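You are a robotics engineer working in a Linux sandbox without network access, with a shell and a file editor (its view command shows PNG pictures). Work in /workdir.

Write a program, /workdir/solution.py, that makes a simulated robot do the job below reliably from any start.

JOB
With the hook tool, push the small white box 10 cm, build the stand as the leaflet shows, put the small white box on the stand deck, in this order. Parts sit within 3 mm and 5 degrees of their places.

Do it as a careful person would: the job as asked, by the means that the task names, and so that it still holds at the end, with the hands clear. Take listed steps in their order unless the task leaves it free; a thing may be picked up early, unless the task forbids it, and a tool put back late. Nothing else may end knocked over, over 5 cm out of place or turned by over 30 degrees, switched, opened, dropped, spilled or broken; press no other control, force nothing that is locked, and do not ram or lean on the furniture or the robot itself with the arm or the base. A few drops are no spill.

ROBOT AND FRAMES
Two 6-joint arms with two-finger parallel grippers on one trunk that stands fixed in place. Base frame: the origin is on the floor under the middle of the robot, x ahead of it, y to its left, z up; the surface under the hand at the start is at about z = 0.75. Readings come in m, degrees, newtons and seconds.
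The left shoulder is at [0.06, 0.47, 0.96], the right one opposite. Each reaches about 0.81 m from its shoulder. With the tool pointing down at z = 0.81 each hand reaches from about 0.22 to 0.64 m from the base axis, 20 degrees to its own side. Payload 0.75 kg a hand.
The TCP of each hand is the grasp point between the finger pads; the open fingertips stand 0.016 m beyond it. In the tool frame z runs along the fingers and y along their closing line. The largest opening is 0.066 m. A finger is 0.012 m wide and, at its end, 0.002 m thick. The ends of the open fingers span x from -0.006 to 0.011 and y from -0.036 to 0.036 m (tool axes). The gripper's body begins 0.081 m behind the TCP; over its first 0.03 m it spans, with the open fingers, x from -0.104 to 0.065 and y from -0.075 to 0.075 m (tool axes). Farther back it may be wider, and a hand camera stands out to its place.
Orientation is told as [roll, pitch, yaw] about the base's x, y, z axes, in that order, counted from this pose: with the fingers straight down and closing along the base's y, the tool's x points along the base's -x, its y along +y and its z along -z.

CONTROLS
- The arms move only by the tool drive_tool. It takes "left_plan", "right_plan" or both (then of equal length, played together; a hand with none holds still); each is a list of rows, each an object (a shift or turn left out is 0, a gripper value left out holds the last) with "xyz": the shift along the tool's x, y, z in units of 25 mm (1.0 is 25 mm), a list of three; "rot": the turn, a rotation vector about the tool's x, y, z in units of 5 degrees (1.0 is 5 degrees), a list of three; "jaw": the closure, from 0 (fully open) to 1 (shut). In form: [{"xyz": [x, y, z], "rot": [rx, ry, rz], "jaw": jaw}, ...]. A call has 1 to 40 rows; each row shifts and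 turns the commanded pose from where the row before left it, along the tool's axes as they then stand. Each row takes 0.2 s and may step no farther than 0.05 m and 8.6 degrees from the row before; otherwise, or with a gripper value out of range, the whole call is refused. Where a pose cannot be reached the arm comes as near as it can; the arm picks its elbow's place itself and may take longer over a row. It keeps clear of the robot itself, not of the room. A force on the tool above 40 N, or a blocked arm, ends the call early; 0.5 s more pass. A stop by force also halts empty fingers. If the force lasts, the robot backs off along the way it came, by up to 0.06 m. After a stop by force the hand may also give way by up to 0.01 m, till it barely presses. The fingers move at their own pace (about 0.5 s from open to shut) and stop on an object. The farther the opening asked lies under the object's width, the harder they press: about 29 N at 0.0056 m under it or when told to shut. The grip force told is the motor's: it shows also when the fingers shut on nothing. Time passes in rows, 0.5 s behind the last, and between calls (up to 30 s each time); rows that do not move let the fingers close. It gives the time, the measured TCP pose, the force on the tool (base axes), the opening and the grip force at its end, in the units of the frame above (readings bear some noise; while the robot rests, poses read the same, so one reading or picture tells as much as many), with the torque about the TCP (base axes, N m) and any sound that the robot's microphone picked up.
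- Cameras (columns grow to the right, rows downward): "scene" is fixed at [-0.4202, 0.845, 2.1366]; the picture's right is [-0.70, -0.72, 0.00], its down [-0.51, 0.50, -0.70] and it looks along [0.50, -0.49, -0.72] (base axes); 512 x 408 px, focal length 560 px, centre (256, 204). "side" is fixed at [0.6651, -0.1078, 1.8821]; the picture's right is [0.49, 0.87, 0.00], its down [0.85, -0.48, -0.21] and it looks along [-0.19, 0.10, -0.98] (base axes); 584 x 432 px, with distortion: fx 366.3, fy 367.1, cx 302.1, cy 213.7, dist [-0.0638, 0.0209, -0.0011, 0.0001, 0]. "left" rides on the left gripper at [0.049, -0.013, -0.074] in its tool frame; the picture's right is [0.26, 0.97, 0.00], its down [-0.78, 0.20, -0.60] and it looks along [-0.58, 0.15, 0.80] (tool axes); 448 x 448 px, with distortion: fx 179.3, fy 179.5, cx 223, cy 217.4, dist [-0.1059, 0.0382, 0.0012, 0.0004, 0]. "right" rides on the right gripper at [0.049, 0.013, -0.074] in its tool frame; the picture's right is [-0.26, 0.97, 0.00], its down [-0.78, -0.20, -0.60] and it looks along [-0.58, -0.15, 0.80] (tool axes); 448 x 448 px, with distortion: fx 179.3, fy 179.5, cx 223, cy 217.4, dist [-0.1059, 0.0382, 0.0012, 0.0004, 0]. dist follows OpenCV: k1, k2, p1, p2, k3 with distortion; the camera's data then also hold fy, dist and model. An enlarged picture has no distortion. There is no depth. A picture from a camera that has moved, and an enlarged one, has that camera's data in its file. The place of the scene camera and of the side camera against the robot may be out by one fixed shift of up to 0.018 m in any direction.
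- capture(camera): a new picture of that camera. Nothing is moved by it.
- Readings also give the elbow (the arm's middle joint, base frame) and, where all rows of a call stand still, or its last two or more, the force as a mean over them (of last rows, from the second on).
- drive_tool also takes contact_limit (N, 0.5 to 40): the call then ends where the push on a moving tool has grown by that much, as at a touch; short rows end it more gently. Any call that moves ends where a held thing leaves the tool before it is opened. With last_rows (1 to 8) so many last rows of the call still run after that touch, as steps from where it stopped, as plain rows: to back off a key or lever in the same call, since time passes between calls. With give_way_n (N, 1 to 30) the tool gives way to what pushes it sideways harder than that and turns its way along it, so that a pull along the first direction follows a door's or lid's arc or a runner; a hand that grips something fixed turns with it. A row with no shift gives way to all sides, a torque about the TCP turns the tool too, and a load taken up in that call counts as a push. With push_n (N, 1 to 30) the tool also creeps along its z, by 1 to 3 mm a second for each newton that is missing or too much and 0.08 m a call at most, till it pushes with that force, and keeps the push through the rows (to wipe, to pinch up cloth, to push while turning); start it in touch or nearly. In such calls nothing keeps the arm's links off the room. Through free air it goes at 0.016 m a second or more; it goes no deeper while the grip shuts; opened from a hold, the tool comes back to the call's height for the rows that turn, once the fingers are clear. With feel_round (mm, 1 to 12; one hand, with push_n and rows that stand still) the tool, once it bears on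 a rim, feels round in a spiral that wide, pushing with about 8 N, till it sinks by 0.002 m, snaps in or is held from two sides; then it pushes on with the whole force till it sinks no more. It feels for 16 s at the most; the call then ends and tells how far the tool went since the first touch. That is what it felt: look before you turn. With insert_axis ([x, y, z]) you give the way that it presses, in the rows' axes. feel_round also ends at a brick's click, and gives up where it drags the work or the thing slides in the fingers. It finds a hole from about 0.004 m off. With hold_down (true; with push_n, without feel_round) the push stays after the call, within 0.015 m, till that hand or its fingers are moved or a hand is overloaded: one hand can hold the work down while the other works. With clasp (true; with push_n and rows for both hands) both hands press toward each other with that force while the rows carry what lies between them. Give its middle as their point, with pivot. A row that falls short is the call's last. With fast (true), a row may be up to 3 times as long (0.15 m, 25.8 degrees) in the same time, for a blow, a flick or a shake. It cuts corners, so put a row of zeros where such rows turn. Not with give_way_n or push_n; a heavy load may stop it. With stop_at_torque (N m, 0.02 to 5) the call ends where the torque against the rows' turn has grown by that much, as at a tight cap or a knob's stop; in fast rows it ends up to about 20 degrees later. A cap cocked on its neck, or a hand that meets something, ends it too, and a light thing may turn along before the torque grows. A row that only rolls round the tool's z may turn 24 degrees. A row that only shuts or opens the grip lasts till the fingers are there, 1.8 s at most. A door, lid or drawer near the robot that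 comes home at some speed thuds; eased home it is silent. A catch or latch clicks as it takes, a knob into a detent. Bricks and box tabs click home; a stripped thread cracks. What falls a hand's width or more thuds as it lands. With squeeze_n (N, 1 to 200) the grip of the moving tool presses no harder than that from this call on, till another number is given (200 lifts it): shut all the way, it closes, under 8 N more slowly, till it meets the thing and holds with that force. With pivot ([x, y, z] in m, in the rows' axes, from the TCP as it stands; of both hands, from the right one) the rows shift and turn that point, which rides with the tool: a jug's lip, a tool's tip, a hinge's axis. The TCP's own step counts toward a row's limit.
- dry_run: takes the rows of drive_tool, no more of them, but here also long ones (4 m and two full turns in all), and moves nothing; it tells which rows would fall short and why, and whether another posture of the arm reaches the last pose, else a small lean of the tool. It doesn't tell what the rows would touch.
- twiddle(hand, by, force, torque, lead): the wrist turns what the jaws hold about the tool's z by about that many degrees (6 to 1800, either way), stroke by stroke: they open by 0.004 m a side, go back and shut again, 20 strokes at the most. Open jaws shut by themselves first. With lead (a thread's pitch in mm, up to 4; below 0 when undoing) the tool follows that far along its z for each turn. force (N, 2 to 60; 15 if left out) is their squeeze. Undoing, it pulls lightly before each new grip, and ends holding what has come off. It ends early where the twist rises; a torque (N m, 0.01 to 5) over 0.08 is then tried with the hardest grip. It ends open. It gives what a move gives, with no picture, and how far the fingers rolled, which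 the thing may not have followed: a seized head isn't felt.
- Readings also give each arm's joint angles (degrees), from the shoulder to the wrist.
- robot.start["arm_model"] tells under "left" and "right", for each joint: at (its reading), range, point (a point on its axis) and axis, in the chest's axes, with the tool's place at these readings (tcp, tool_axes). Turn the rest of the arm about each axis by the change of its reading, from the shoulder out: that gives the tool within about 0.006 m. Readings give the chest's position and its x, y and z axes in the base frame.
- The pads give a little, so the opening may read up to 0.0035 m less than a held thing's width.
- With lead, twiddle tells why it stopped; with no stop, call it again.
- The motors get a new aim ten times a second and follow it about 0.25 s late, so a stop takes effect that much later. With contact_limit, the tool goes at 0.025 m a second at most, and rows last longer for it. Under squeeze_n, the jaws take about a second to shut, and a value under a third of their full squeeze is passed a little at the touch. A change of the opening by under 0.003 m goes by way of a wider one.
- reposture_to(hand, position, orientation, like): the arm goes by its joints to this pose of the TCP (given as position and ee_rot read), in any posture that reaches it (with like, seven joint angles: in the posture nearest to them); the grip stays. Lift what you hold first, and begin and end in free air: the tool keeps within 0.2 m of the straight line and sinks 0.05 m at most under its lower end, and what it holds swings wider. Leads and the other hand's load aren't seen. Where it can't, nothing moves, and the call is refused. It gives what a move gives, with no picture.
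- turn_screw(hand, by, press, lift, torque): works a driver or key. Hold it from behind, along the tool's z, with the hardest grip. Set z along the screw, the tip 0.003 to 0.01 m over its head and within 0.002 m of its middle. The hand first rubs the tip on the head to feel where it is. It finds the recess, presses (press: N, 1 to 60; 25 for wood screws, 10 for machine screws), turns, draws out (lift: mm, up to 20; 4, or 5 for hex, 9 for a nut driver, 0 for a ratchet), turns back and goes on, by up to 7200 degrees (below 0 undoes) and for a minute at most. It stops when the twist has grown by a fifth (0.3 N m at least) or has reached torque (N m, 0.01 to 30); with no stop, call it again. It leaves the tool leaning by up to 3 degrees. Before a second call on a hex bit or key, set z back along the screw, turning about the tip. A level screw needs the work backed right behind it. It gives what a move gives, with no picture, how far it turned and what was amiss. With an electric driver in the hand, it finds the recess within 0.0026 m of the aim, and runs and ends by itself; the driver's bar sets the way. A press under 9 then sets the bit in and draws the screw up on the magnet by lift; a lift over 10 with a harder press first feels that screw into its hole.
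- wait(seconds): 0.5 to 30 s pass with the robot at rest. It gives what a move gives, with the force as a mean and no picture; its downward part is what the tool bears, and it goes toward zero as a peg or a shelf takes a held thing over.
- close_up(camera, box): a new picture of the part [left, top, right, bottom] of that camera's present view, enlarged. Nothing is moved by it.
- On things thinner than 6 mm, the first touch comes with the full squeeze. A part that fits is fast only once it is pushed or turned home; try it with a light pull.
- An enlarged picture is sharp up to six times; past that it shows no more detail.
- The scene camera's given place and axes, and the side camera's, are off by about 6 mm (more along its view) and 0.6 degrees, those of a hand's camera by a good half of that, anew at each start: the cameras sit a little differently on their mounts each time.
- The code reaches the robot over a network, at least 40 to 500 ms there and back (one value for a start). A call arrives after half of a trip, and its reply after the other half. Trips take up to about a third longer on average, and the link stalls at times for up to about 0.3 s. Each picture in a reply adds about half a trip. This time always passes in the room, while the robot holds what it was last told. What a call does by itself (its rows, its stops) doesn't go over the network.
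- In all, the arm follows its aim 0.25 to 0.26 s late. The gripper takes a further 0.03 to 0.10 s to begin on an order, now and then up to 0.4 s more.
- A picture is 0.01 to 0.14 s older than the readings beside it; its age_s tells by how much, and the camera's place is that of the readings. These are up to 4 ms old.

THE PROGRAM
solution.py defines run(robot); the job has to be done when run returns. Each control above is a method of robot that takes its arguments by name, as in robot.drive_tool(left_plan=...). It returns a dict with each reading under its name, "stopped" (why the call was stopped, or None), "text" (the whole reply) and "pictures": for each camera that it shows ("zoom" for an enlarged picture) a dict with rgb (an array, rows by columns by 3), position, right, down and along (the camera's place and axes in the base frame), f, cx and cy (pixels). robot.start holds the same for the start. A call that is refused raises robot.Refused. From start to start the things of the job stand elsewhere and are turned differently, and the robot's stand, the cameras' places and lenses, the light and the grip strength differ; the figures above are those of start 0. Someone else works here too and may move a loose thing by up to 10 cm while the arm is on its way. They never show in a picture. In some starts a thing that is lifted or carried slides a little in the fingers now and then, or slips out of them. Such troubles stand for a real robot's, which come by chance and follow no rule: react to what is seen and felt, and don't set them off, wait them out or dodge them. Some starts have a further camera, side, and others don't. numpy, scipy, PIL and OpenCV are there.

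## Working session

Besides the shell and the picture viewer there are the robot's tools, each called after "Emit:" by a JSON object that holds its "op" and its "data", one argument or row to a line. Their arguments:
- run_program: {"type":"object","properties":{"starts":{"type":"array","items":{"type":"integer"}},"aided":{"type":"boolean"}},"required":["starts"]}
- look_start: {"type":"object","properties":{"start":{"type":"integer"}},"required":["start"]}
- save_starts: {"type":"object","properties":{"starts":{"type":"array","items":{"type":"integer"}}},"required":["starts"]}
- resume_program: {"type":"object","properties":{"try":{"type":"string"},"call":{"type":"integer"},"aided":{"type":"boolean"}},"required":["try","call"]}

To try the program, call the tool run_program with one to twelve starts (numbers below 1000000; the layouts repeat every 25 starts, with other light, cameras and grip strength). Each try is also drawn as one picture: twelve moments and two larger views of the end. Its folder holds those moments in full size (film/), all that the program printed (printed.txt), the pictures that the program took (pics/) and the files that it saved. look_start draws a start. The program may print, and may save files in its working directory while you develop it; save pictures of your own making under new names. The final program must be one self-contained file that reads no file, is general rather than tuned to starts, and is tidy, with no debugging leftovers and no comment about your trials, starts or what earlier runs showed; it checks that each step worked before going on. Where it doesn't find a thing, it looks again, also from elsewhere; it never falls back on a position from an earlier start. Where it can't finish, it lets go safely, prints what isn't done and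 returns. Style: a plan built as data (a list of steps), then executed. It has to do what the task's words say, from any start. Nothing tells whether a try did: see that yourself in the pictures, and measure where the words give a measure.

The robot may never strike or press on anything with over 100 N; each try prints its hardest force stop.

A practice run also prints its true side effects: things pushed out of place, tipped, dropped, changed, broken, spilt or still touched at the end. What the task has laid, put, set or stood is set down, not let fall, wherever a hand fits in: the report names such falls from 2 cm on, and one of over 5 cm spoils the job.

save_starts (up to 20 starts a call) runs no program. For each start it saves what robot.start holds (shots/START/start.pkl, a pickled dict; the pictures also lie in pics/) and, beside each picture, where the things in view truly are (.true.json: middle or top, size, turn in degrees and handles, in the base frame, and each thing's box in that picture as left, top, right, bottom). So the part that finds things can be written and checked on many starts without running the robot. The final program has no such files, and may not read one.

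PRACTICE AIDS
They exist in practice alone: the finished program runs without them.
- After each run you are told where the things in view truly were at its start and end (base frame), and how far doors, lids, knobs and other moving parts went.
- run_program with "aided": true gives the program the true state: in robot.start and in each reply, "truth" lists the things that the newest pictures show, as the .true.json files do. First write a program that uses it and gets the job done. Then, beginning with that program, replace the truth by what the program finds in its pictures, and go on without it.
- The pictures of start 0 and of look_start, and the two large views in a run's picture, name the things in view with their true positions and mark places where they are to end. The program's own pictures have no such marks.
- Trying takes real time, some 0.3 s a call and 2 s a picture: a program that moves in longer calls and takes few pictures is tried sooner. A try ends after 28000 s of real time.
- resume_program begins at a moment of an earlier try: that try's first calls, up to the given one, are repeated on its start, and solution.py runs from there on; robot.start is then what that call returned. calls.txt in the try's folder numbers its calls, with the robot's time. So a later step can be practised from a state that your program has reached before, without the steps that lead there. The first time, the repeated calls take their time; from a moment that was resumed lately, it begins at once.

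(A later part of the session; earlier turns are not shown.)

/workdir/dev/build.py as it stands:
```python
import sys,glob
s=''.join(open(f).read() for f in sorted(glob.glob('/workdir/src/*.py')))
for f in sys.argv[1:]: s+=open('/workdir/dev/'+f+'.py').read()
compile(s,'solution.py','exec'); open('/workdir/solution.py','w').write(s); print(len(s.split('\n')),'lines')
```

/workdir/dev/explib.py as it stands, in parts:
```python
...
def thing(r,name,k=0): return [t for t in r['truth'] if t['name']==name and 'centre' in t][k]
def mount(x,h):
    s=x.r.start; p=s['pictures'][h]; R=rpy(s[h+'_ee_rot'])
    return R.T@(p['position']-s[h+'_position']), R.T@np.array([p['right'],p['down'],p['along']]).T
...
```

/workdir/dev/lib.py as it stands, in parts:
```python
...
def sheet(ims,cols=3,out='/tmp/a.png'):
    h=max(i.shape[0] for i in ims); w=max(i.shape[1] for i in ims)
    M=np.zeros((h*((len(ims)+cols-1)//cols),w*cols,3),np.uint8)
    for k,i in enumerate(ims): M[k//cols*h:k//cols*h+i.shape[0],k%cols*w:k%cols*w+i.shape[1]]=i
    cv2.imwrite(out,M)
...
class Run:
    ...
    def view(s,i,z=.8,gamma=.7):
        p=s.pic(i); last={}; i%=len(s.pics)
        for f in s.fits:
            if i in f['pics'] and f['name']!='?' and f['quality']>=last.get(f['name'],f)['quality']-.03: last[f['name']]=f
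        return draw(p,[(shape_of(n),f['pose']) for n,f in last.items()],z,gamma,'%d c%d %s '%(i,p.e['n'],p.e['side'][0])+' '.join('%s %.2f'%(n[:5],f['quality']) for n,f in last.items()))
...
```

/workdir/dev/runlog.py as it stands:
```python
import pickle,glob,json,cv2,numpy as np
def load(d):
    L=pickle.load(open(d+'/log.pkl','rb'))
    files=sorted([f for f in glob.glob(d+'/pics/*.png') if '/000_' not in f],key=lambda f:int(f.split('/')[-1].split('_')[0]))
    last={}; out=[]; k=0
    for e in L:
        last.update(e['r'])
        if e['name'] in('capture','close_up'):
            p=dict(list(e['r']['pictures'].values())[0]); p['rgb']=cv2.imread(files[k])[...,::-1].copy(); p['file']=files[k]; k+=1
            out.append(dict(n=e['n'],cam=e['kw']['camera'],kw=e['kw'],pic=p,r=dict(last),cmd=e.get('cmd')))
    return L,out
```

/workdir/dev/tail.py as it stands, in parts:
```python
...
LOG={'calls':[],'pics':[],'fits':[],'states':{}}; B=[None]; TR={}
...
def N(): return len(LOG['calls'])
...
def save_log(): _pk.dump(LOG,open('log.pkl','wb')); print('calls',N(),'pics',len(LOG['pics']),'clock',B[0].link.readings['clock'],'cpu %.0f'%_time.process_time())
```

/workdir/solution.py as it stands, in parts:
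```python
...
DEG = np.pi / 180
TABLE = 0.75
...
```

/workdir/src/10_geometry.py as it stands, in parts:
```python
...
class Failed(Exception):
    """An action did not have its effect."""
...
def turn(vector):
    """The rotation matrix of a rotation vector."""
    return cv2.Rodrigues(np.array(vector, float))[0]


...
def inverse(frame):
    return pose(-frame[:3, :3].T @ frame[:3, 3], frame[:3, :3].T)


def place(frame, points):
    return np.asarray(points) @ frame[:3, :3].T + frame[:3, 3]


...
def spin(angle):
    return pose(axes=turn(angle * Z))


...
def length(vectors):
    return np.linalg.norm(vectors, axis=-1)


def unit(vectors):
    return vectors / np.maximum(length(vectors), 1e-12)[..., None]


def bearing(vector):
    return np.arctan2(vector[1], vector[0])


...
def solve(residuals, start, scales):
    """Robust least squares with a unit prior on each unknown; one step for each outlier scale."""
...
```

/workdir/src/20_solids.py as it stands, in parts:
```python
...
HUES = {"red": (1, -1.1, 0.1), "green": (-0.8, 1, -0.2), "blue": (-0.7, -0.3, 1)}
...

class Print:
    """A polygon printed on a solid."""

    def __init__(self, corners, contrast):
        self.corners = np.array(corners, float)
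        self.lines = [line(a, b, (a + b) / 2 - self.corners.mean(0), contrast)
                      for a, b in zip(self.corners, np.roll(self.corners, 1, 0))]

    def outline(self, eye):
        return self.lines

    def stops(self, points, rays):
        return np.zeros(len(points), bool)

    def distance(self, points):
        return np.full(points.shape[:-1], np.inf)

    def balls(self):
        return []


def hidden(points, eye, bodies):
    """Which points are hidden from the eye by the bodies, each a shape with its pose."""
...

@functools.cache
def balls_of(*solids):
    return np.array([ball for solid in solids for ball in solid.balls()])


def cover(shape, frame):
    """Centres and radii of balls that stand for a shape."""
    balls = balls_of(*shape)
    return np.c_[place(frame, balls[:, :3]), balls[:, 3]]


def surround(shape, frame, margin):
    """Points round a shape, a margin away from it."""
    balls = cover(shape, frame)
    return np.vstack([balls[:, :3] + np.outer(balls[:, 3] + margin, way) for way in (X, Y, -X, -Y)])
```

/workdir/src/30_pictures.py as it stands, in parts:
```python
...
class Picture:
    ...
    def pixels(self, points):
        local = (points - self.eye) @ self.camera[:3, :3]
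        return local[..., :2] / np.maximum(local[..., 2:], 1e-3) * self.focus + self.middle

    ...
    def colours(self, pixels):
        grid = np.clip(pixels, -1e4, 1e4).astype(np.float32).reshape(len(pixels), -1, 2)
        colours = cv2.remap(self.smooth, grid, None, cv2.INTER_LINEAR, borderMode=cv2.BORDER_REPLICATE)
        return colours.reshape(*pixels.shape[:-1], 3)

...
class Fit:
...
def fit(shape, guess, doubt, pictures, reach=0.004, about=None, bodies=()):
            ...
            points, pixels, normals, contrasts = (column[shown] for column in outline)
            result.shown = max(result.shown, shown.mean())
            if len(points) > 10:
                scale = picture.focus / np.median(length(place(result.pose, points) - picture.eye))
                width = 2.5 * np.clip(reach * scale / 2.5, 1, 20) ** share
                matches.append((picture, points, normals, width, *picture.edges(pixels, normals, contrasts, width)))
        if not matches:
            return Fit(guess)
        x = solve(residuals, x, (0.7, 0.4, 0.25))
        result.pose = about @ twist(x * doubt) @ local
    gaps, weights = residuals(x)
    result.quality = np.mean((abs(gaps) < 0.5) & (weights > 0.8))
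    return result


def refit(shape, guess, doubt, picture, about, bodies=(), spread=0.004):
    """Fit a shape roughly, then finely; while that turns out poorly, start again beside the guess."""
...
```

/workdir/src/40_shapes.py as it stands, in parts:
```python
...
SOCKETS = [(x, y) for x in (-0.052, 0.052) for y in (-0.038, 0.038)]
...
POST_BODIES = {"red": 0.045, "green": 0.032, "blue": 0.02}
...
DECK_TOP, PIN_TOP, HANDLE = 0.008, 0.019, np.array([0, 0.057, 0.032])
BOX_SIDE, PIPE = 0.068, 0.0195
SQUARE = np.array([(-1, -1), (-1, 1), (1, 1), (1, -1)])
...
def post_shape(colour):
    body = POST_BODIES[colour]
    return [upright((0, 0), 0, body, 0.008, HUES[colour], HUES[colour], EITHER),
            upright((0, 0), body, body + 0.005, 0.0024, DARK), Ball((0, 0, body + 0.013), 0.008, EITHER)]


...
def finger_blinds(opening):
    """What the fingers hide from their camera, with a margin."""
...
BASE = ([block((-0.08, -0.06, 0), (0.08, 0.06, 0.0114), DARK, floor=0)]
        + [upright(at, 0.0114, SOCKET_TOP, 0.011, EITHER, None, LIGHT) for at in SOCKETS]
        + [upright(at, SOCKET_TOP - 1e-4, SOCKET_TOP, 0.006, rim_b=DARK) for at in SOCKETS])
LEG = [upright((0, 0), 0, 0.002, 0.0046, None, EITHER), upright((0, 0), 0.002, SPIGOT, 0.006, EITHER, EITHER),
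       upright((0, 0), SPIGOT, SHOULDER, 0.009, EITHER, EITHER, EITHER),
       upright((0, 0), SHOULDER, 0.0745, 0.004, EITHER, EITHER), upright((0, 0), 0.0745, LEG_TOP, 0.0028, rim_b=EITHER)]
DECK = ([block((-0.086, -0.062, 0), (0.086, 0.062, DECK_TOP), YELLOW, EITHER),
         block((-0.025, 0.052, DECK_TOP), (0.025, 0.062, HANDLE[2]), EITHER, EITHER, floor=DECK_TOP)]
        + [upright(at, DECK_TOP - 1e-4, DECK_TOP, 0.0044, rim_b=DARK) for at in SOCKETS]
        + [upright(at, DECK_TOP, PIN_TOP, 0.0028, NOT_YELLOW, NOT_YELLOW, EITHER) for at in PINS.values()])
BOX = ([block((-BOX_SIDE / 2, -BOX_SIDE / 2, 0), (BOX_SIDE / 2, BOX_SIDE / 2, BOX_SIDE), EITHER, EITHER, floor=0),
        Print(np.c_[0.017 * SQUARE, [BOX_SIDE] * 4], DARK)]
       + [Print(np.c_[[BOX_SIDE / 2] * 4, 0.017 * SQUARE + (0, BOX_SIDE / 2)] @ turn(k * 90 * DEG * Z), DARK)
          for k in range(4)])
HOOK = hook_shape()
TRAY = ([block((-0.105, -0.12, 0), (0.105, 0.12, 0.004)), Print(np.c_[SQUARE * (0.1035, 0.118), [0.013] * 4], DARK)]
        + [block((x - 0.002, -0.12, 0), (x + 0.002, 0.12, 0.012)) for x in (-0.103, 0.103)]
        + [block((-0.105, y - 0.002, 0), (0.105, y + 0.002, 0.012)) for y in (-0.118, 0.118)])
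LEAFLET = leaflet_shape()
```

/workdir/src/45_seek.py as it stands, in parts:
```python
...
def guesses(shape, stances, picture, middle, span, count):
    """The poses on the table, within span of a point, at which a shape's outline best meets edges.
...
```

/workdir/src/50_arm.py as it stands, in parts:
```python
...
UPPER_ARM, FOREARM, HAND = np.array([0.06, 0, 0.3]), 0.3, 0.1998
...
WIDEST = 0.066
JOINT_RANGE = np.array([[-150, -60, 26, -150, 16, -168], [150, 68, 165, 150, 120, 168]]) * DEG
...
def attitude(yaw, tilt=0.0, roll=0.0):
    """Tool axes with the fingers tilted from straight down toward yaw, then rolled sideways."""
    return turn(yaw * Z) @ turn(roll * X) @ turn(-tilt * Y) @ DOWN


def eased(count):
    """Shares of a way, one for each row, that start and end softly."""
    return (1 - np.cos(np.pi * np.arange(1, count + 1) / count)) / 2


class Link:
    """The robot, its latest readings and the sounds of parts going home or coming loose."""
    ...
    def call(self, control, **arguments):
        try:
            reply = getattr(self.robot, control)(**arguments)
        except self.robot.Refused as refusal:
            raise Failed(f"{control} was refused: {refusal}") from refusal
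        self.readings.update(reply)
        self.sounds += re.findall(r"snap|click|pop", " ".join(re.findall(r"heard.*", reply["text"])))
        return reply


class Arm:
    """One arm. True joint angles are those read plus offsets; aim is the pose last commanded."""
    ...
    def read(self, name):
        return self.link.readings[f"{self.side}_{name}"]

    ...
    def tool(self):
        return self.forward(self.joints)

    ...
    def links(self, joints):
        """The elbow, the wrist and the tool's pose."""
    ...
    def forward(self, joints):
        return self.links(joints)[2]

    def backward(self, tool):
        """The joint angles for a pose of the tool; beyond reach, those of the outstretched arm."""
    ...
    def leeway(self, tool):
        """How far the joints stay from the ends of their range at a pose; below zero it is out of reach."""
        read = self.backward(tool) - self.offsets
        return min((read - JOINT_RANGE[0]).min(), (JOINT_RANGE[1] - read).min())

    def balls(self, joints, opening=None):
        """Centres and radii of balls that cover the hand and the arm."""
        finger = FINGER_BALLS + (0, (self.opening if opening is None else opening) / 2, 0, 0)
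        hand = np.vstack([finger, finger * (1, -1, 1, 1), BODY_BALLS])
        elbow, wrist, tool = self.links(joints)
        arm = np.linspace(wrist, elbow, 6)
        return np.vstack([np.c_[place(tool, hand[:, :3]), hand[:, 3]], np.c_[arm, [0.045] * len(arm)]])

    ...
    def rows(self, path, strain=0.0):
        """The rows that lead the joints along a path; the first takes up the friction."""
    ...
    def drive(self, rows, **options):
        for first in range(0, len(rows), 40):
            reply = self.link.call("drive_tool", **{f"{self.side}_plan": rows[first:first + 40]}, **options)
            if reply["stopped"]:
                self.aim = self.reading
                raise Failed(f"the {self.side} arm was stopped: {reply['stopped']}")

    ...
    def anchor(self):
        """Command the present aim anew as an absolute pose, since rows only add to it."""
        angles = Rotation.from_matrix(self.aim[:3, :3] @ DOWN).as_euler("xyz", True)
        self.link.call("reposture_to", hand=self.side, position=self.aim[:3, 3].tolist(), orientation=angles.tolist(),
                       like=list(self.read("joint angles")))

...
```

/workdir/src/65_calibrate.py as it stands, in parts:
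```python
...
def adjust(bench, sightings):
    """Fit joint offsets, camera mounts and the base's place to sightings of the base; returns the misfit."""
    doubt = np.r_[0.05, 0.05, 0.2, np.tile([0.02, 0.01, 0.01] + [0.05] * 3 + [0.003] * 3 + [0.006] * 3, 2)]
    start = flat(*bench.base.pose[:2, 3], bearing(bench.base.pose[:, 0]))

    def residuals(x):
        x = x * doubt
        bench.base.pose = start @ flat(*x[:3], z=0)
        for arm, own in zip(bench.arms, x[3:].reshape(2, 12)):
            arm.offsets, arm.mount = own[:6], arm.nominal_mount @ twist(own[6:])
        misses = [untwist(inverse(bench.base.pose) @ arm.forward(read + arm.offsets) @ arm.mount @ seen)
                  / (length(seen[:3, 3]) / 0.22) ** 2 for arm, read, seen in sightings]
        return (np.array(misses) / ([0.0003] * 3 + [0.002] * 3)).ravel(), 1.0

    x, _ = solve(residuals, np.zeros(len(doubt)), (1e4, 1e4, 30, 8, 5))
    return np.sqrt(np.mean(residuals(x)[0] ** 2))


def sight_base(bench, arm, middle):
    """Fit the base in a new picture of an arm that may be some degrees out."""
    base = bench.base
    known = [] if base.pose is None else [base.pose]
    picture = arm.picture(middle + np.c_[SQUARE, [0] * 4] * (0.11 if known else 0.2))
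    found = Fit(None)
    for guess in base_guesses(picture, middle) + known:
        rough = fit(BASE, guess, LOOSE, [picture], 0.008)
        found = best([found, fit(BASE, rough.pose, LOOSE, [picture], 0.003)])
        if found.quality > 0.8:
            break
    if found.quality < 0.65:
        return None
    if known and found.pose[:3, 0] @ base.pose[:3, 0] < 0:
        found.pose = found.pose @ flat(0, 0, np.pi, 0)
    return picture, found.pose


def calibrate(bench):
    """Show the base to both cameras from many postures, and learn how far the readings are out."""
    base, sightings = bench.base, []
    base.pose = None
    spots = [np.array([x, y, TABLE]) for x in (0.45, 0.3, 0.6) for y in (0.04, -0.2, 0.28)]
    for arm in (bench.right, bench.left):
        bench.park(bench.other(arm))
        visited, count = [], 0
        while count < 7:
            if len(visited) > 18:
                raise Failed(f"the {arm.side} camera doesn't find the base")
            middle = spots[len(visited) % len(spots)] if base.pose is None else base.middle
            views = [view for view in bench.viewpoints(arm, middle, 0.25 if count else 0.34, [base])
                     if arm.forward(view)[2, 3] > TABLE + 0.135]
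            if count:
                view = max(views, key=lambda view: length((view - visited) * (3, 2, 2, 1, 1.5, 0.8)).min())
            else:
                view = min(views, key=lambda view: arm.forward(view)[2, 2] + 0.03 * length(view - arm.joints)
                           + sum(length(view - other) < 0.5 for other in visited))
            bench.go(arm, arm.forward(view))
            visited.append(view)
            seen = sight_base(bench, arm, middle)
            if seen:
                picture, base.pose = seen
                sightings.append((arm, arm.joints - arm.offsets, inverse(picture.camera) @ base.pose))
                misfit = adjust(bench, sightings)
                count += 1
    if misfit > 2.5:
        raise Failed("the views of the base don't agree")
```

```bash
cd /workdir && python - <<'E'
import pickle,glob
for f in glob.glob('runs/01*/log.pkl')+glob.glob('runs/008*/log.pkl'):
    L=pickle.load(open(f,'rb'))
    for c in L['calls']:
        if 'heard' in c['r']['text']: print(f,repr(c['r']['text'][-300:]),c['r'].get('heard'),[k for k in c['r'] if 'left' not in k and 'right' not in k]); break
E
cat > src/55_things.py <<'E'


# ---------------------------------------------------------------- things and how they are gripped

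RESTING = (0.01, 0.01, 0.0005, 0.003, 0.003, 0.1)
STANDING = (0.01, 0.01, 0.003, 0.04, 0.04, 0.1)
LOOSE = (0.015, 0.015, 0.015, 0.08, 0.08, 0.1)
ROUND = 24
PAD = np.array([0.003, 0, 0.008])


@dataclass(eq=False)
class Grip:
    """The tool's pose in a thing's frame, the opening on the way there and when holding, and a sideways entry."""
    tool: np.ndarray
    opening: float
    width: float
    cost: float = 0.0
    entry: float = 0.0


def pinch(point, axes, *more):
    return Grip(pose(point - axes @ PAD, axes), *more)


def rod_grips(height, width):
    """Steep grips suit a rod that stands, flat ones a rod that lies and has to be stood up."""
    return [pinch(height * Z, attitude(0, tilt * DEG), 0.036, width, abs(tilt - 24) / 100)
            for tilt in (25, 10, -10, 40, 55, -55)]


def edge_grip(side, tilt, x, z, cost):
    """The box is wider than the fingertips open, but one of its top edges fits in farther up the fingers."""
    axes = attitude(0, tilt * DEG)
    return Grip(pose(BOX_SIDE * (side * X / 2 + Z) - axes @ (x, 0, z), axes), WIDEST, 0.058, cost, -0.022 * side)


BOX_GRIPS = [edge_grip(-1, 0, -0.0105, -0.04, 0), edge_grip(-1, -12, -0.005, -0.03, 0.05),
             edge_grip(1, 25, 0.004, -0.025, 0.2)]
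DECK_GRIPS = [pinch(HANDLE - 0.011 * Z, attitude(yaw * DEG, tilt * DEG, roll * DEG), 0.032, 0.009,
                    abs(tilt) / 200 + abs(roll) / 40)
              for yaw in (0, 180) for tilt in (-30, -15, 0, 15, 30) for roll in (-7, 0, 7)]
HOOK_GRIPS = [pinch(0.155 * X - (0.007 - abs(roll) * 0.00023) * axes[:, 2], axes, 0.06 - abs(roll) * 0.00034, 0.037,
                    abs(roll) / 120 + abs(tilt) / 200)
              for yaw in (0, 180) for tilt in (-15, 0, 15) for roll in (-35, -24, -12, 0, 12, 24, 35)
              for axes in [attitude(yaw * DEG, tilt * DEG, roll * DEG)]]


@dataclass(eq=False)
class Thing:
    """A thing: where the search for it begins, its symmetry, how it may rest and, once seen, where it is."""
    name: str
    shape: list
    near: tuple
    fold: int
    doubt: tuple = RESTING
    grips: list = ()
    lift: float = 0.0
    squeeze: float = 200
    colour: str = None
    support: "Thing" = None
    local: np.ndarray = None

    @property
    def pose(self):
        return self.local if self.support is None else self.support.pose @ self.local

    @pose.setter
    def pose(self, frame):
        self.local = frame if self.support is None else inverse(self.support.pose) @ frame

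    def rest_on(self, support):
        frame, self.support = self.pose, support
        self.pose = frame

    @property
    def centre(self):
        points = balls_of(*self.shape)[:, :3]
        return (points.min(0) + points.max(0)) / 2

    @property
    def radius(self):
        return length(balls_of(*self.shape)[:, :3] - self.centre).max()

    @property
    def middle(self):
        return np.r_[self.near, TABLE] if self.local is None else place(self.pose, self.centre)

    @property
    def spins(self):
        return [spin(2 * np.pi * index / self.fold) for index in range(self.fold)]

    @property
    def stances(self):
        """The poses in which it can rest, each with the order of its symmetry about the vertical."""
        if self.fold == ROUND:
            return [(pose(self.lift * Z), np.inf), (pose(0.011 * Z, turn(90 * DEG * Y)), 1)]
        return [(pose(self.lift * Z), self.fold)]

    def seen(self, guess, picture, bodies):
        """Fit it near a guess; the quality counts only where enough of it shows, in the right colour."""
        found = refit(self.shape, guess, self.doubt, picture, pose(place(guess, self.centre)), bodies)
        found.quality *= min(1, found.shown / 0.4)
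        if self.colour:
            low = place(found.pose, np.outer(np.linspace(0.002, 0.012, 6), Z))
            face = low + 0.007 * unit(np.cross(found.pose[:3, 2], np.cross(picture.eye - low, found.pose[:3, 2])))
            logs = np.median(np.log(picture.colours(picture.pixels(face)) + 12), 0)
            hues = {name: logs @ hue for name, hue in HUES.items()}
            found.quality *= max(hues, key=hues.get) == self.colour and hues[self.colour] > 0.12
        return found
E
cat > src/60_bench.py <<'E'


# ---------------------------------------------------------------- the bench: free ways and looks

SURE = 0.62
SPOTS = [np.array([x, y, TABLE]) for x in (0.27, 0.5, 0.73) for y in (-0.5, -0.25, 0, 0.25, 0.5)]


class Bench:
    """The two arms and all that is known of the things on the table."""

    def __init__(self, robot):
        self.link = Link(robot)
        self.arms = self.left, self.right = Arm(self.link, "left"), Arm(self.link, "right")
        self.base = Thing("base", BASE, (0.45, 0.04), 2)
        self.box = Thing("box", BOX, (0.66, 0.3), 4, RESTING, BOX_GRIPS, squeeze=11)
        self.hook = Thing("hook", HOOK, (0.7, 0.28), 1, (0.01, 0.01, 0.002, 0.015, 0.015, 0.1), HOOK_GRIPS, 0.021)
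        self.deck = Thing("deck", DECK, (0.48, -0.3), 1, LOOSE, DECK_GRIPS, 0.01)
        self.legs = [Thing("leg", LEG, (0.4, 0.4), ROUND, STANDING, rod_grips(0.047, 0.0166), 0.005) for _ in SOCKETS]
        self.posts = {colour: Thing(f"{colour} post", post_shape(colour), (0.32, -0.24), ROUND, STANDING,
                                    rod_grips(body - 0.004, 0.0148), 0.002, colour=colour)
                      for colour, body in POST_BODIES.items()}
        self.trays = [Thing("tray", TRAY, (0.38, 0.38 * sign), 2) for sign in (1, -1)]
        self.leaflet = Thing("leaflet", LEAFLET, (0.72, -0.24), 1)
        self.things = [self.base, self.trays[0], *self.legs, self.box, self.hook,
                       self.leaflet, self.deck, self.trays[1], *self.posts.values()]
        self.vain_eyes = [np.zeros(3)]

    def other(self, arm):
        return self.right if arm is self.left else self.left

    def holder(self, thing):
        return next((arm for arm in self.arms if arm.load is thing), None)

    def bodies(self, arm, apart=()):
        """What is in the way of an arm and of its camera."""
        other = self.other(arm)
        bodies = [(thing.shape, other.tool @ other.hold if thing is other.load else thing.pose) for thing in self.things
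                  if thing.local is not None and thing is not arm.load and thing not in apart]
        return bodies + [([Balls(other.balls(other.joints))], pose(9 * Z * (other in apart)))]

    def room(self, balls, bodies):
        """The gap between each set of balls and the nearest of some bodies."""
        gaps = np.full(balls.shape[:-1], 0.1)
        for shape, frame in bodies:
            own = cover(shape, frame)
            middle = own[:, :3].mean(0)
            near = length(balls[..., :3] - middle) - balls[..., 3] < (length(own[:, :3] - middle) + own[:, 3]).max() + 0.05
            if near.any():
                gaps[near] = np.minimum(gaps[near], distance(balls[near][:, :3], shape, frame) - balls[near][:, 3])
        return gaps.min(-1)

    def clearance(self, arm, path, apart=(), opening=None, floor=TABLE):
        """The gap left round an arm and its load at each of some sets of joint angles."""
        balls = [arm.balls(joints, opening) for joints in path]
        if arm.load and arm.load not in apart:
            balls = [np.vstack([own, cover(arm.load.shape, arm.forward(joints) @ arm.hold)])
                     for own, joints in zip(balls, path)]
        balls = np.array(balls)
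        return np.minimum(self.room(balls, self.bodies(arm, apart)), (balls[..., 2] - balls[..., 3]).min(1) - floor)

    def go(self, arm, tool):
        """Take the tool to a pose by the joints, as high over the things as it takes to clear them."""
        ends, ways = (arm.joints, arm.backward(tool)), []
        for height in (0, 0.87, 0.92, 0.97, 1.03, 1.12):
            corners = np.array([ends[0], *(arm.raised(joints, height) for joints in ends), ends[1]])
            marks = np.r_[0, np.cumsum(length(np.diff(corners, axis=0) * (1, 1, 0.8, 0.5, 0.5, 0.5)) + 1e-9)]
            shares = marks[-1] * eased(2 + int(marks[-1] / (1.8 * DEG if arm.load else 2.6 * DEG)))
            path = np.array([np.interp(shares, marks, column) for column in corners.T]).T
            gaps = self.clearance(arm, path)
            spare = (gaps - np.minimum(0.03, 0.7 * min(gaps[0], gaps[-1]) + 0.1 * np.minimum(shares, marks[-1] - shares))).min()
            ways.append((spare, gaps.min(), path))
            if spare > 0:
                break
        _, gap, path = max(ways, key=lambda way: way[0])
        if gap < min(0.003, gaps[0] - 0.001):
            raise Failed(f"the {arm.side} arm has no free way")
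        arm.trim = np.zeros(3)
        arm.drive(arm.rows(path) + [{}] * 3)

    def park(self, arm):
        rest = pose((0.3, 0.46 * arm.sign, 1.04), attitude(0, 10 * DEG))
        if not arm.load and length(arm.tool[:3, 3] - rest[:3, 3]) > 0.06:
            self.go(arm, rest)

    def viewpoints(self, arm, point, reach):
        """Joint angles at which the camera faces a point from a distance, with room round the hand."""
        tools = []
        for yaw, tilt, roll in itertools.product(range(-90, 91, 30), range(-15, 61, 15), (-25, 0, 25)):
            axes = attitude(bearing(point - arm.shoulder) + yaw * DEG, tilt * DEG, roll * DEG)
            sight = arm.mount[:3, 3] + reach * unit(np.array([-0.15, 0.1 * arm.sign, 1]))
            tools.append(pose(point - axes @ sight, axes))
        unknown = any(thing.local is None for thing in self.things)
        views = [arm.backward(tool) for tool in tools if arm.leeway(tool) > 4 * DEG]
        gaps = self.clearance(arm, views, floor=TABLE + 0.09 * unknown) if views else []
        return [view for view, gap in zip(views, gaps) if gap > 0.025]

    def face(self, arm, points, reach, slant, apart=()):
        """Bring a camera to where it sees most of some points, from about a distance and a slant."""
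        middle, bodies = points.mean(0), self.bodies(arm, apart)
        points = points[::1 + len(points) // 40]
        views = []
        for farther in (0, 0.06, 0.12, 0.2, 0.3, 0.4):
            if len(views) < 25:
                views += self.viewpoints(arm, middle, reach + farther)
        if not views:
            raise Failed(f"the {arm.side} camera can't get a view")
        tools = [arm.forward(view) for view in views]
        eyes = np.array([place(tool, arm.mount[:3, 3]) for tool in tools])
        costs = (abs(np.arccos(unit(eyes - middle)[:, 2]) - slant) + 2 * length(eyes - middle)
                 + 0.12 * length(views - arm.joints) + 0.6 * (length(eyes[:, None] - self.vain_eyes) < 0.08).sum(1))
        blinds = finger_blinds(arm.opening)
        index = min(np.argsort(costs)[:25],
                    key=lambda k: costs[k] + 2.5 * hidden(points, eyes[k], bodies + [(blinds, tools[k])]).mean())
        if length(views[index] - arm.joints) > 3 * DEG:
            self.go(arm, tools[index])

    def sight(self, arm, thing, guess=None):
        """Fit a thing in an enlarged picture from where the arm stands; tells whether it is there."""
        guess = thing.pose if guess is None else guess
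        picture = arm.picture(surround(thing.shape, guess, 0.015))
        held = [(arm.load.shape, arm.tool @ arm.hold)] if arm.load else []
        found = thing.seen(guess, picture, self.bodies(arm, [thing]) + held)
        if found.quality >= SURE:
            thing.pose = found.pose
        return found.quality >= SURE

    def seek(self, arm, thing, spot):
        """Search for a thing round a spot, from where the arm stands."""
        span = 0.15
        picture = arm.picture(spot + np.c_[SQUARE, [0] * 4] * (span + thing.radius / 2))
        bodies = self.bodies(arm, [thing])
        twins = [body for body in bodies if body[0] is thing.shape]
        for stance in thing.stances:
            fits = [thing.seen(guess, picture, bodies) for guess in guesses(thing.shape, [stance], picture, spot, span, 6)
                    if all(length(place(guess, thing.centre) - place(frame, thing.centre)) > thing.radius / 2
                           for _, frame in twins)]
            for found in sorted(fits, key=lambda found: -found.quality)[:2]:
                if found.quality > SURE - 0.1 and self.sight(arm, thing, found.pose):
                    return True
        self.vain_eyes.append(picture.eye)
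        return False

    def looker(self, point):
        """The free arm that is nearer to a point; the other one makes way."""
        arm = min(self.arms, key=lambda arm: length(point - arm.shoulder) + bool(arm.load))
        self.park(self.other(arm))
        return arm

    def look(self, thing):
        """Bring a thing's pose up to date: look where it was, then round there, then all over the table."""
        self.vain_eyes = [np.zeros(3)]
        slant = (42 if thing.fold == ROUND else 25) * DEG
        if thing.local is not None:
            arm = self.looker(thing.middle)
            for _ in range(2):
                self.face(arm, cover(thing.shape, thing.pose)[:, :3], 0.16 + thing.radius, slant, [thing])
                if self.sight(arm, thing):
                    return
                self.vain_eyes.append(place(arm.tool, arm.mount[:3, 3]))
        last = np.r_[thing.middle[:2], TABLE]
        for spot in ([last] + sorted(SPOTS, key=lambda spot: length(spot - last))[:9]) * 2:
            arm = self.looker(spot)
            self.face(arm, spot[None] + 0.02 * Z, 0.3 + thing.radius / 2, slant, self.things)
            if self.seek(arm, thing, spot):
                return
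        raise Failed(f"the {thing.name} is nowhere to be seen")
E
python - <<'E'
p='/workdir/src/20_solids.py'; s=open(p).read()
s=s.replace('''class Print:''','''class Balls:
    """Many balls, each a row of centre and radius, that are only in the way."""

    def __init__(self, rows):
        self.rows = rows

    def stops(self, points, rays):
        share = (((self.rows[:, None, :3] - points) * rays).sum(2) / (rays ** 2).sum(1)).clip(0, 1)
        return (length(points + share[..., None] * rays - self.rows[:, None, :3]) < self.rows[:, 3:]).any(0)

    def distance(self, points):
        return (length(points[..., None, :] - self.rows[:, :3]) - self.rows[:, 3]).min(-1)

    def balls(self):
        return self.rows


class Print:''').replace('@functools.cache\ndef balls_of','@functools.lru_cache(64)\ndef balls_of')
open(p,'w').write(s)
p='/workdir/src/50_arm.py'; s=open(p).read()
s=s.replace('''    def balls(self, joints''','''    def raised(self, joints, height):
        """Joint angles with the arm swung up till the tool is at a height, turned as before if it can be."""
        axes, joints = self.forward(joints)[:3, :3], joints.copy()
        while self.forward(joints)[2, 3] < height and joints[1] > JOINT_RANGE[0, 1]:
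            wrist = self.links(joints + np.array([0, -1.5, 0.8, 0, 0, 0]) * DEG)[1]
            joints = np.clip(self.backward(pose(wrist + HAND * axes[:, 2], axes)), *JOINT_RANGE)
        return joints

    def balls(self, joints''')
open(p,'w').write(s)
p='/workdir/src/65_calibrate.py'; s=open(p).read()
s=s.replace('x, _ = solve(','x = solve(')
a=s.index('def sight_base'); b=s.index('def calibrate')
s=s[:a]+'''def sight_base(bench, arm, middle):
    """Fit the base in a new picture of an arm that may be some degrees out."""
    base = bench.base
    picture = arm.picture(middle + np.c_[SQUARE, [0] * 4] * (0.2 if base.pose is None else 0.11))
    found = Fit(None) if base.pose is None else refit(BASE, base.pose, LOOSE, picture, base.pose)
    if found.quality < 0.8:
        fits = [refit(BASE, guess, LOOSE, picture, guess) for guess in guesses(BASE, base.stances, picture, middle, 0.14, 3)]
        found = max(fits + [found], key=lambda found: found.quality)
    if found.quality < 0.7 or found.shown < 0.5:
        return None
    if base.pose is not None and found.pose[:3, 0] @ base.pose[:3, 0] < 0:
        found.pose = found.pose @ spin(np.pi)
    return picture, found.pose


'''+s[b:]
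s=s.replace('''            views = [view for view in bench.viewpoints(arm, middle, 0.25 if count else 0.34, [base])
                     if arm.forward(view)[2, 3] > TABLE + 0.135]
''','''            views = bench.viewpoints(arm, middle, 0.25 if count else 0.34)
''')
open(p,'w').write(s)
E
cat > dev/x5.py <<'E'

def report(t):
    key={'base':'stand base','box':'small white box','hook':'hook tool','deck':'stand deck','leaflet':'box stand leaflet'}.get(t.name,t.name.replace(' post',' marker post'))
    C=TR.get('legs',[]) if t.name=='leg' else [TR[k] for k in TR if k.endswith('tray')] if t.name=='tray' else [TR[key]] if key in TR else []
    if not C: return '?'
    m=place(t.pose,(.2085,.0835,0)) if t.name=='hook' else t.middle
    c=min(C,key=lambda c:length(m-c['centre'])); return '%s'%((m-c['centre'])*1e3)
def run(robot):
    b=Bench(robot)
    try:
        for a in b.arms: b.park(a); a.anchor()
        calibrate(b); print('cal',N(),'%.0f'%_time.process_time())
        for t in b.things[1:]:
            try: b.look(t); print(t.name,N(),len(LOG['pics']),'%.0fs %.2f'%(_time.process_time(),LOG['fits'][-1]['quality']),report(t))
            except Failed as e: print(e)
    except Exception: _tb.print_exc()
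    finally: save_log()
E
python dev/build.py tail x5
```

```text
runs/012_start0/log.pkl ' 0.0]\nright_moment: [-0.01, 0.02, -0.01]\nright_grip_width: 0.066\nright_grip_force: 0.0\nright_joint angles: [3.3, -30.1, 0.0, 122.3, -2.2, 76.7, -2.8]\nright_elbow: [-0.0389, -0.476, 1.249]\nchest position: [0.0001, 0.0, 0.96]\nchest axes: [[1.0, 0.0, 0.0], [0.0, 1.0, 0.0], [0.0, 0.0, 1.0]]\nheard: crack' crack ['stopped', 'text', 'clock', 'chest position', 'chest axes', 'heard', 'truth']
runs/008_start23/log.pkl "orce: 0.0\nright_joint angles: [34.8, 35.1, 0.0, 101.2, 79.1, 58.6, -100.7]\nright_elbow: [0.2421, -0.3439, 1.1711]\nleft joints allow a turn about the tool's z of: [170.0, -180.0]\nchest position: [-0.0, -0.0001, 0.9599]\nchest axes: [[1.0, 0.0, 0.0], [0.0, 1.0, 0.0001], [0.0, -0.0001, 1.0]]\nheard: snap" snap ['stopped', 'text', 'clock', 'chest position', 'chest axes', 'heard', 'truth']
runs/008_start21/log.pkl "0.2\nright_joint angles: [83.2, 56.6, 0.0, 58.8, -70.3, 60.3, 73.8]\nright_elbow: [0.0929, -0.1892, 1.0749]\nleft joints allow a turn about the tool's z of: [110.0, -240.0]\nchest position: [-0.0001, -0.0001, 0.96]\nchest axes: [[1.0, 0.0, 0.0001], [0.0, 1.0, 0.0001], [-0.0001, -0.0001, 1.0]]\nheard: snap" snap ['stopped', 'text', 'clock', 'chest position', 'chest axes', 'heard', 'truth']
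1190 lines
```

Emit:
{"op": "run_program", "data": {
  "starts": [12,3,2],
  "aided": true
}}

```text
start 12: the program ran to its end; ended at 259 s after 79 calls; force stops 0; side effects: none; picture: runs/013_start12/film.png
truly, at the start (base frame, m): hook tool middle [0.718, 0.279, 0.771], turned -85.0 degrees; small white box middle [0.691, 0.42, 0.784], turned -83.0 degrees; stand base middle [0.42, -0.045, 0.764], turned 124.0 degrees; stand deck middle [0.428, -0.239, 0.78], turned -167.0 degrees; stand leg middle [0.445, 0.458, 0.794], turned -100.0 degrees; stand leg middle [0.427, 0.356, 0.794], turned -100.0 degrees; stand leg middle [0.337, 0.478, 0.794], turned -100.0 degrees; stand leg middle [0.318, 0.376, 0.794], turned -100.0 degrees; red marker post middle [0.29, -0.27, 0.787], turned -90.0 degrees; green marker post middle [0.303, -0.36, 0.78], turned -100.0 degrees; blue marker post middle [0.277, -0.197, 0.758], turned 140.0 degrees; stand deck top [0.427, -0.236, 0.771], turned -167.0 degrees; deck tray middle [0.365, -0.33, 0.758], turned -90.0 degrees; leg tray middle [0.382, 0.417, 0.76], turned -100.0 degrees
truly, at the end (base frame, m): hook tool middle [0.718, 0.279, 0.771], turned -85.0 degrees; small white box middle [0.691, 0.42, 0.784], turned -83.0 degrees; stand base middle [0.42, -0.045, 0.764], turned 124.0 degrees; stand deck middle [0.428, -0.239, 0.78], turned -167.0 degrees; stand leg middle [0.445, 0.458, 0.794], turned -100.0 degrees; stand leg middle [0.427, 0.356, 0.794], turned -100.0 degrees; stand leg middle [0.337, 0.478, 0.794], turned -100.0 degrees; stand leg middle [0.318, 0.376, 0.794], turned -100.0 degrees; red marker post middle [0.29, -0.27, 0.787], turned -90.0 degrees; green marker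 post middle [0.303, -0.36, 0.78], turned -100.0 degrees; blue marker post middle [0.277, -0.197, 0.758], turned 140.0 degrees; stand deck top [0.427, -0.236, 0.771], turned -167.0 degrees; leg tray middle [0.382, 0.417, 0.76], turned -100.0 degrees; deck tray middle [0.365, -0.33, 0.758], turned -90.0 degrees; table scale tare button middle [0.444, 0.62, 0.769], slid to -0.0 (shut 0.0, open 0.002); table scale middle [0.53, 0.675, 0.759], turned -90.0 degrees
truly, parts that move: table scale tare button slides from 0 (shut) to 2 (open) mm: -0 at the start, -0 to -0 on the way, -0 at the end
cal 40 8
tray 44 16 10s 0.93 [1.8 -0.4 -4.3]
leg 47 18 12s 0.75 [2.0 0.3 1.2]
leg 49 20 15s 0.78 [2.4 0.5 -1.2]
leg 51 22 17s 0.77 [4.5 -0.9 4.2]
leg 53 24 19s 0.74 [2.1 1.5 2.4]
box 57 26 23s 0.40 [0.4 1.2 -1.0]
hook 60 28 26s 0.87 [-0.0 0.0 0.4]
leaflet 66 31 32s 0.71 [6.4 -1.6 0.5]
deck 69 33 37s 0.86 [2.0 0.4 -1.1]
tray 72 35 39s 0.95 [2.4 0.1 -2.9]
red post 75 37 42s 0.97 [3.3 -1.3 -2.8]
green post 77 39 44s 0.94 [4.0 -2.0 -2.3]
blue post 79 41 50s 0.79 [2.6 1.0 -0.7]
calls 79 pics 41 clock 248.0 cpu 50

start 3: the program ran to its end; ended at 380 s after 99 calls; force stops 0; side effects: none; picture: runs/013_start3/film.png
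truly, at the start (base frame, m): hook tool middle [0.828, 0.224, 0.771], turned -80.0 degrees; small white box middle [0.554, 0.174, 0.784], turned 46.0 degrees; stand base middle [0.497, -0.034, 0.764], turned 61.0 degrees; stand deck middle [0.577, -0.356, 0.78], turned 129.0 degrees; stand leg middle [0.53, 0.477, 0.794], turned -79.0 degrees; stand leg middle [0.549, 0.375, 0.794], turned -79.0 degrees; stand leg middle [0.422, 0.457, 0.794], turned -79.0 degrees; stand leg middle [0.441, 0.354, 0.794], turned -79.0 degrees; red marker post middle [0.381, -0.267, 0.787], turned -86.0 degrees; green marker post middle [0.414, -0.172, 0.776], turned 179.0 degrees; blue marker post middle [0.451, -0.489, 0.77], turned -102.0 degrees; stand deck top [0.579, -0.353, 0.771], turned 129.0 degrees; leg tray middle [0.485, 0.416, 0.76], turned -79.0 degrees; deck tray middle [0.461, -0.322, 0.758], turned -86.0 degrees
truly, at the end (base frame, m): hook tool middle [0.828, 0.224, 0.771], turned -80.0 degrees; small white box middle [0.554, 0.174, 0.784], turned 46.0 degrees; stand base middle [0.497, -0.034, 0.764], turned 61.0 degrees; stand deck middle [0.577, -0.356, 0.78], turned 129.0 degrees; stand leg middle [0.53, 0.477, 0.794], turned -79.0 degrees; stand leg middle [0.549, 0.375, 0.794], turned -79.0 degrees; stand leg middle [0.422, 0.457, 0.794], turned -79.0 degrees; stand leg middle [0.441, 0.354, 0.794], turned -79.0 degrees; red marker post middle [0.381, -0.267, 0.787], turned -86.0 degrees; green marker post middle [0.414, -0.172, 0.776], turned 179.0 degrees; blue marker post middle [0.451, -0.489, 0.77], turned -102.0 degrees; stand deck top [0.579, -0.353, 0.771], turned 129.0 degrees; deck tray middle [0.461, -0.322, 0.758], turned -86.0 degrees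; leg tray middle [0.485, 0.416, 0.76], turned -79.0 degrees; table scale tare button middle [0.544, 0.62, 0.769], slid to -0.0 (shut 0.0, open 0.002); test lamp switch middle [0.767, -0.611, 0.779], turned to 7.0 degrees (shut -7.0, open 7.0)
truly, parts that move: table scale tare button slides from 0 (shut) to 2 (open) mm: -0 at the start, -0 to -0 on the way, -0 at the end; test lamp switch turns from -7 (shut) to 7 (open) degrees: 7 at the start, 7 to 7 on the way, 7 at the end
cal 41 11
tray 45 16 13s 0.72 [8.1 -4.3 -4.3]
leg 48 18 15s 0.79 [7.1 -5.6 -0.1]
leg 50 20 18s 0.69 [1.8 -3.8 3.1]
leg 52 22 20s 0.73 [4.2 -2.1 1.5]
leg 59 28 31s 0.66 [4.3 -5.5 0.4]
box 62 30 36s 0.87 [2.5 -8.1 -0.6]
hook 65 32 38s 0.93 [2.3 -12.8 -0.1]
leaflet 69 34 41s 0.69 [-3.9 -13.7 -0.4]
deck 72 36 46s 0.82 [-5.2 -8.2 0.6]
tray 75 38 48s 0.86 [-12.3 -7.3 -2.7]
red post 78 40 50s 0.87 [3.5 -4.2 -8.1]
green post 80 42 57s 0.64 [1.5 -4.6 -17.5]
blue post 99 50 102s 0.97 [-6.3 -6.7 -1.4]
calls 99 pics 50 clock 377.6 cpu 102

start 2: the program ran to its end; ended at 278 s after 80 calls; force stops 0; side effects: none; picture: runs/013_start2/film.png
truly, at the start (base frame, m): hook tool middle [0.683, 0.312, 0.771], turned -84.0 degrees; small white box middle [0.705, 0.267, 0.784], turned -101.0 degrees; stand base middle [0.446, -0.104, 0.764], turned -56.0 degrees; stand deck middle [0.463, -0.345, 0.782], turned -30.0 degrees; stand leg middle [0.408, 0.468, 0.794], turned -83.0 degrees; stand leg middle [0.419, 0.365, 0.794], turned -83.0 degrees; stand leg middle [0.298, 0.456, 0.794], turned -83.0 degrees; stand leg middle [0.31, 0.352, 0.794], turned -83.0 degrees; red marker post middle [0.285, -0.286, 0.787], turned -84.0 degrees; green marker post middle [0.313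, -0.092, 0.776], turned 10.0 degrees; blue marker post middle [0.29, -0.346, 0.774], turned -6.0 degrees; stand deck top [0.46, -0.349, 0.774], turned -30.0 degrees; deck tray middle [0.365, -0.339, 0.758], turned -84.0 degrees; box stand leaflet middle [0.728, -0.261, 0.883], turned -98.0 degrees; leg tray middle [0.359, 0.41, 0.76], turned -83.0 degrees
truly, at the end (base frame, m): hook tool middle [0.683, 0.312, 0.771], turned -84.0 degrees; small white box middle [0.705, 0.267, 0.784], turned -101.0 degrees; stand base middle [0.446, -0.104, 0.764], turned -56.0 degrees; stand deck middle [0.463, -0.345, 0.782], turned -30.0 degrees; stand leg middle [0.408, 0.468, 0.794], turned -83.0 degrees; stand leg middle [0.419, 0.365, 0.794], turned -83.0 degrees; stand leg middle [0.298, 0.456, 0.794], turned -83.0 degrees; stand leg middle [0.31, 0.352, 0.794], turned -83.0 degrees; red marker post middle [0.285, -0.286, 0.787], turned -84.0 degrees; green marker post middle [0.313, -0.092, 0.776], turned 10.0 degrees; blue marker post middle [0.29, -0.346, 0.774], turned -6.0 degrees; deck tray middle [0.365, -0.339, 0.758], turned -84.0 degrees; leg tray middle [0.359, 0.41, 0.76], turned -83.0 degrees; table scale tare button middle [0.444, 0.62, 0.769], slid to -0.0 (shut 0.0, open 0.002); table scale middle [0.53, 0.675, 0.759], turned -90.0 degrees
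truly, parts that move: table scale tare button slides from 0 (shut) to 2 (open) mm: -0 at the start, -0 to -0 on the way, -0 at the end
cal 43 11
tray 46 17 13s 0.94 [-3.8 1.6 -4.5]
leg 49 19 15s 0.67 [-3.0 2.0 -2.5]
leg 51 21 18s 0.70 [-5.3 3.3 1.0]
leg 53 23 21s 0.67 [-3.6 2.9 1.3]
leg 55 25 24s 0.65 [-4.1 1.5 -0.9]
box 59 27 30s 0.80 [-2.2 7.7 -0.5]
hook 62 29 33s 0.93 [-5.2 6.5 -0.5]
leaflet 66 31 37s 0.64 [10.4 3.4 0.2]
deck 69 33 43s 0.87 [5.2 4.0 -0.3]
tray 72 35 45s 0.97 [5.7 2.3 -2.7]
red post 75 37 47s 0.96 [5.0 0.8 -2.5]
green post 77 39 50s 0.88 [4.8 7.0 -3.7]
blue post 80 41 52s 0.97 [6.3 1.0 -1.6]
calls 80 pics 41 clock 276.0 cpu 52
```

```bash
cd /workdir && python - <<'E'
p='src/50_arm.py'; s=open(p).read()
s=s.replace('''" ".join(re.findall(r"heard.*", reply["text"])))''','''str(reply.get("heard")))''')
open(p,'w').write(s)
import sys; sys.path.insert(0,'dev')
from lib import *
r=Run('013_start3'); r2=Run('013_start2')
sheet([r.view(i,.7) for i in (17,19,22,23,24,27,33,39,40,41,42,43,44,48)]+[r2.view(i,.7) for i in (18,20,22,24)],6)
E
```

```text
(no output)
```

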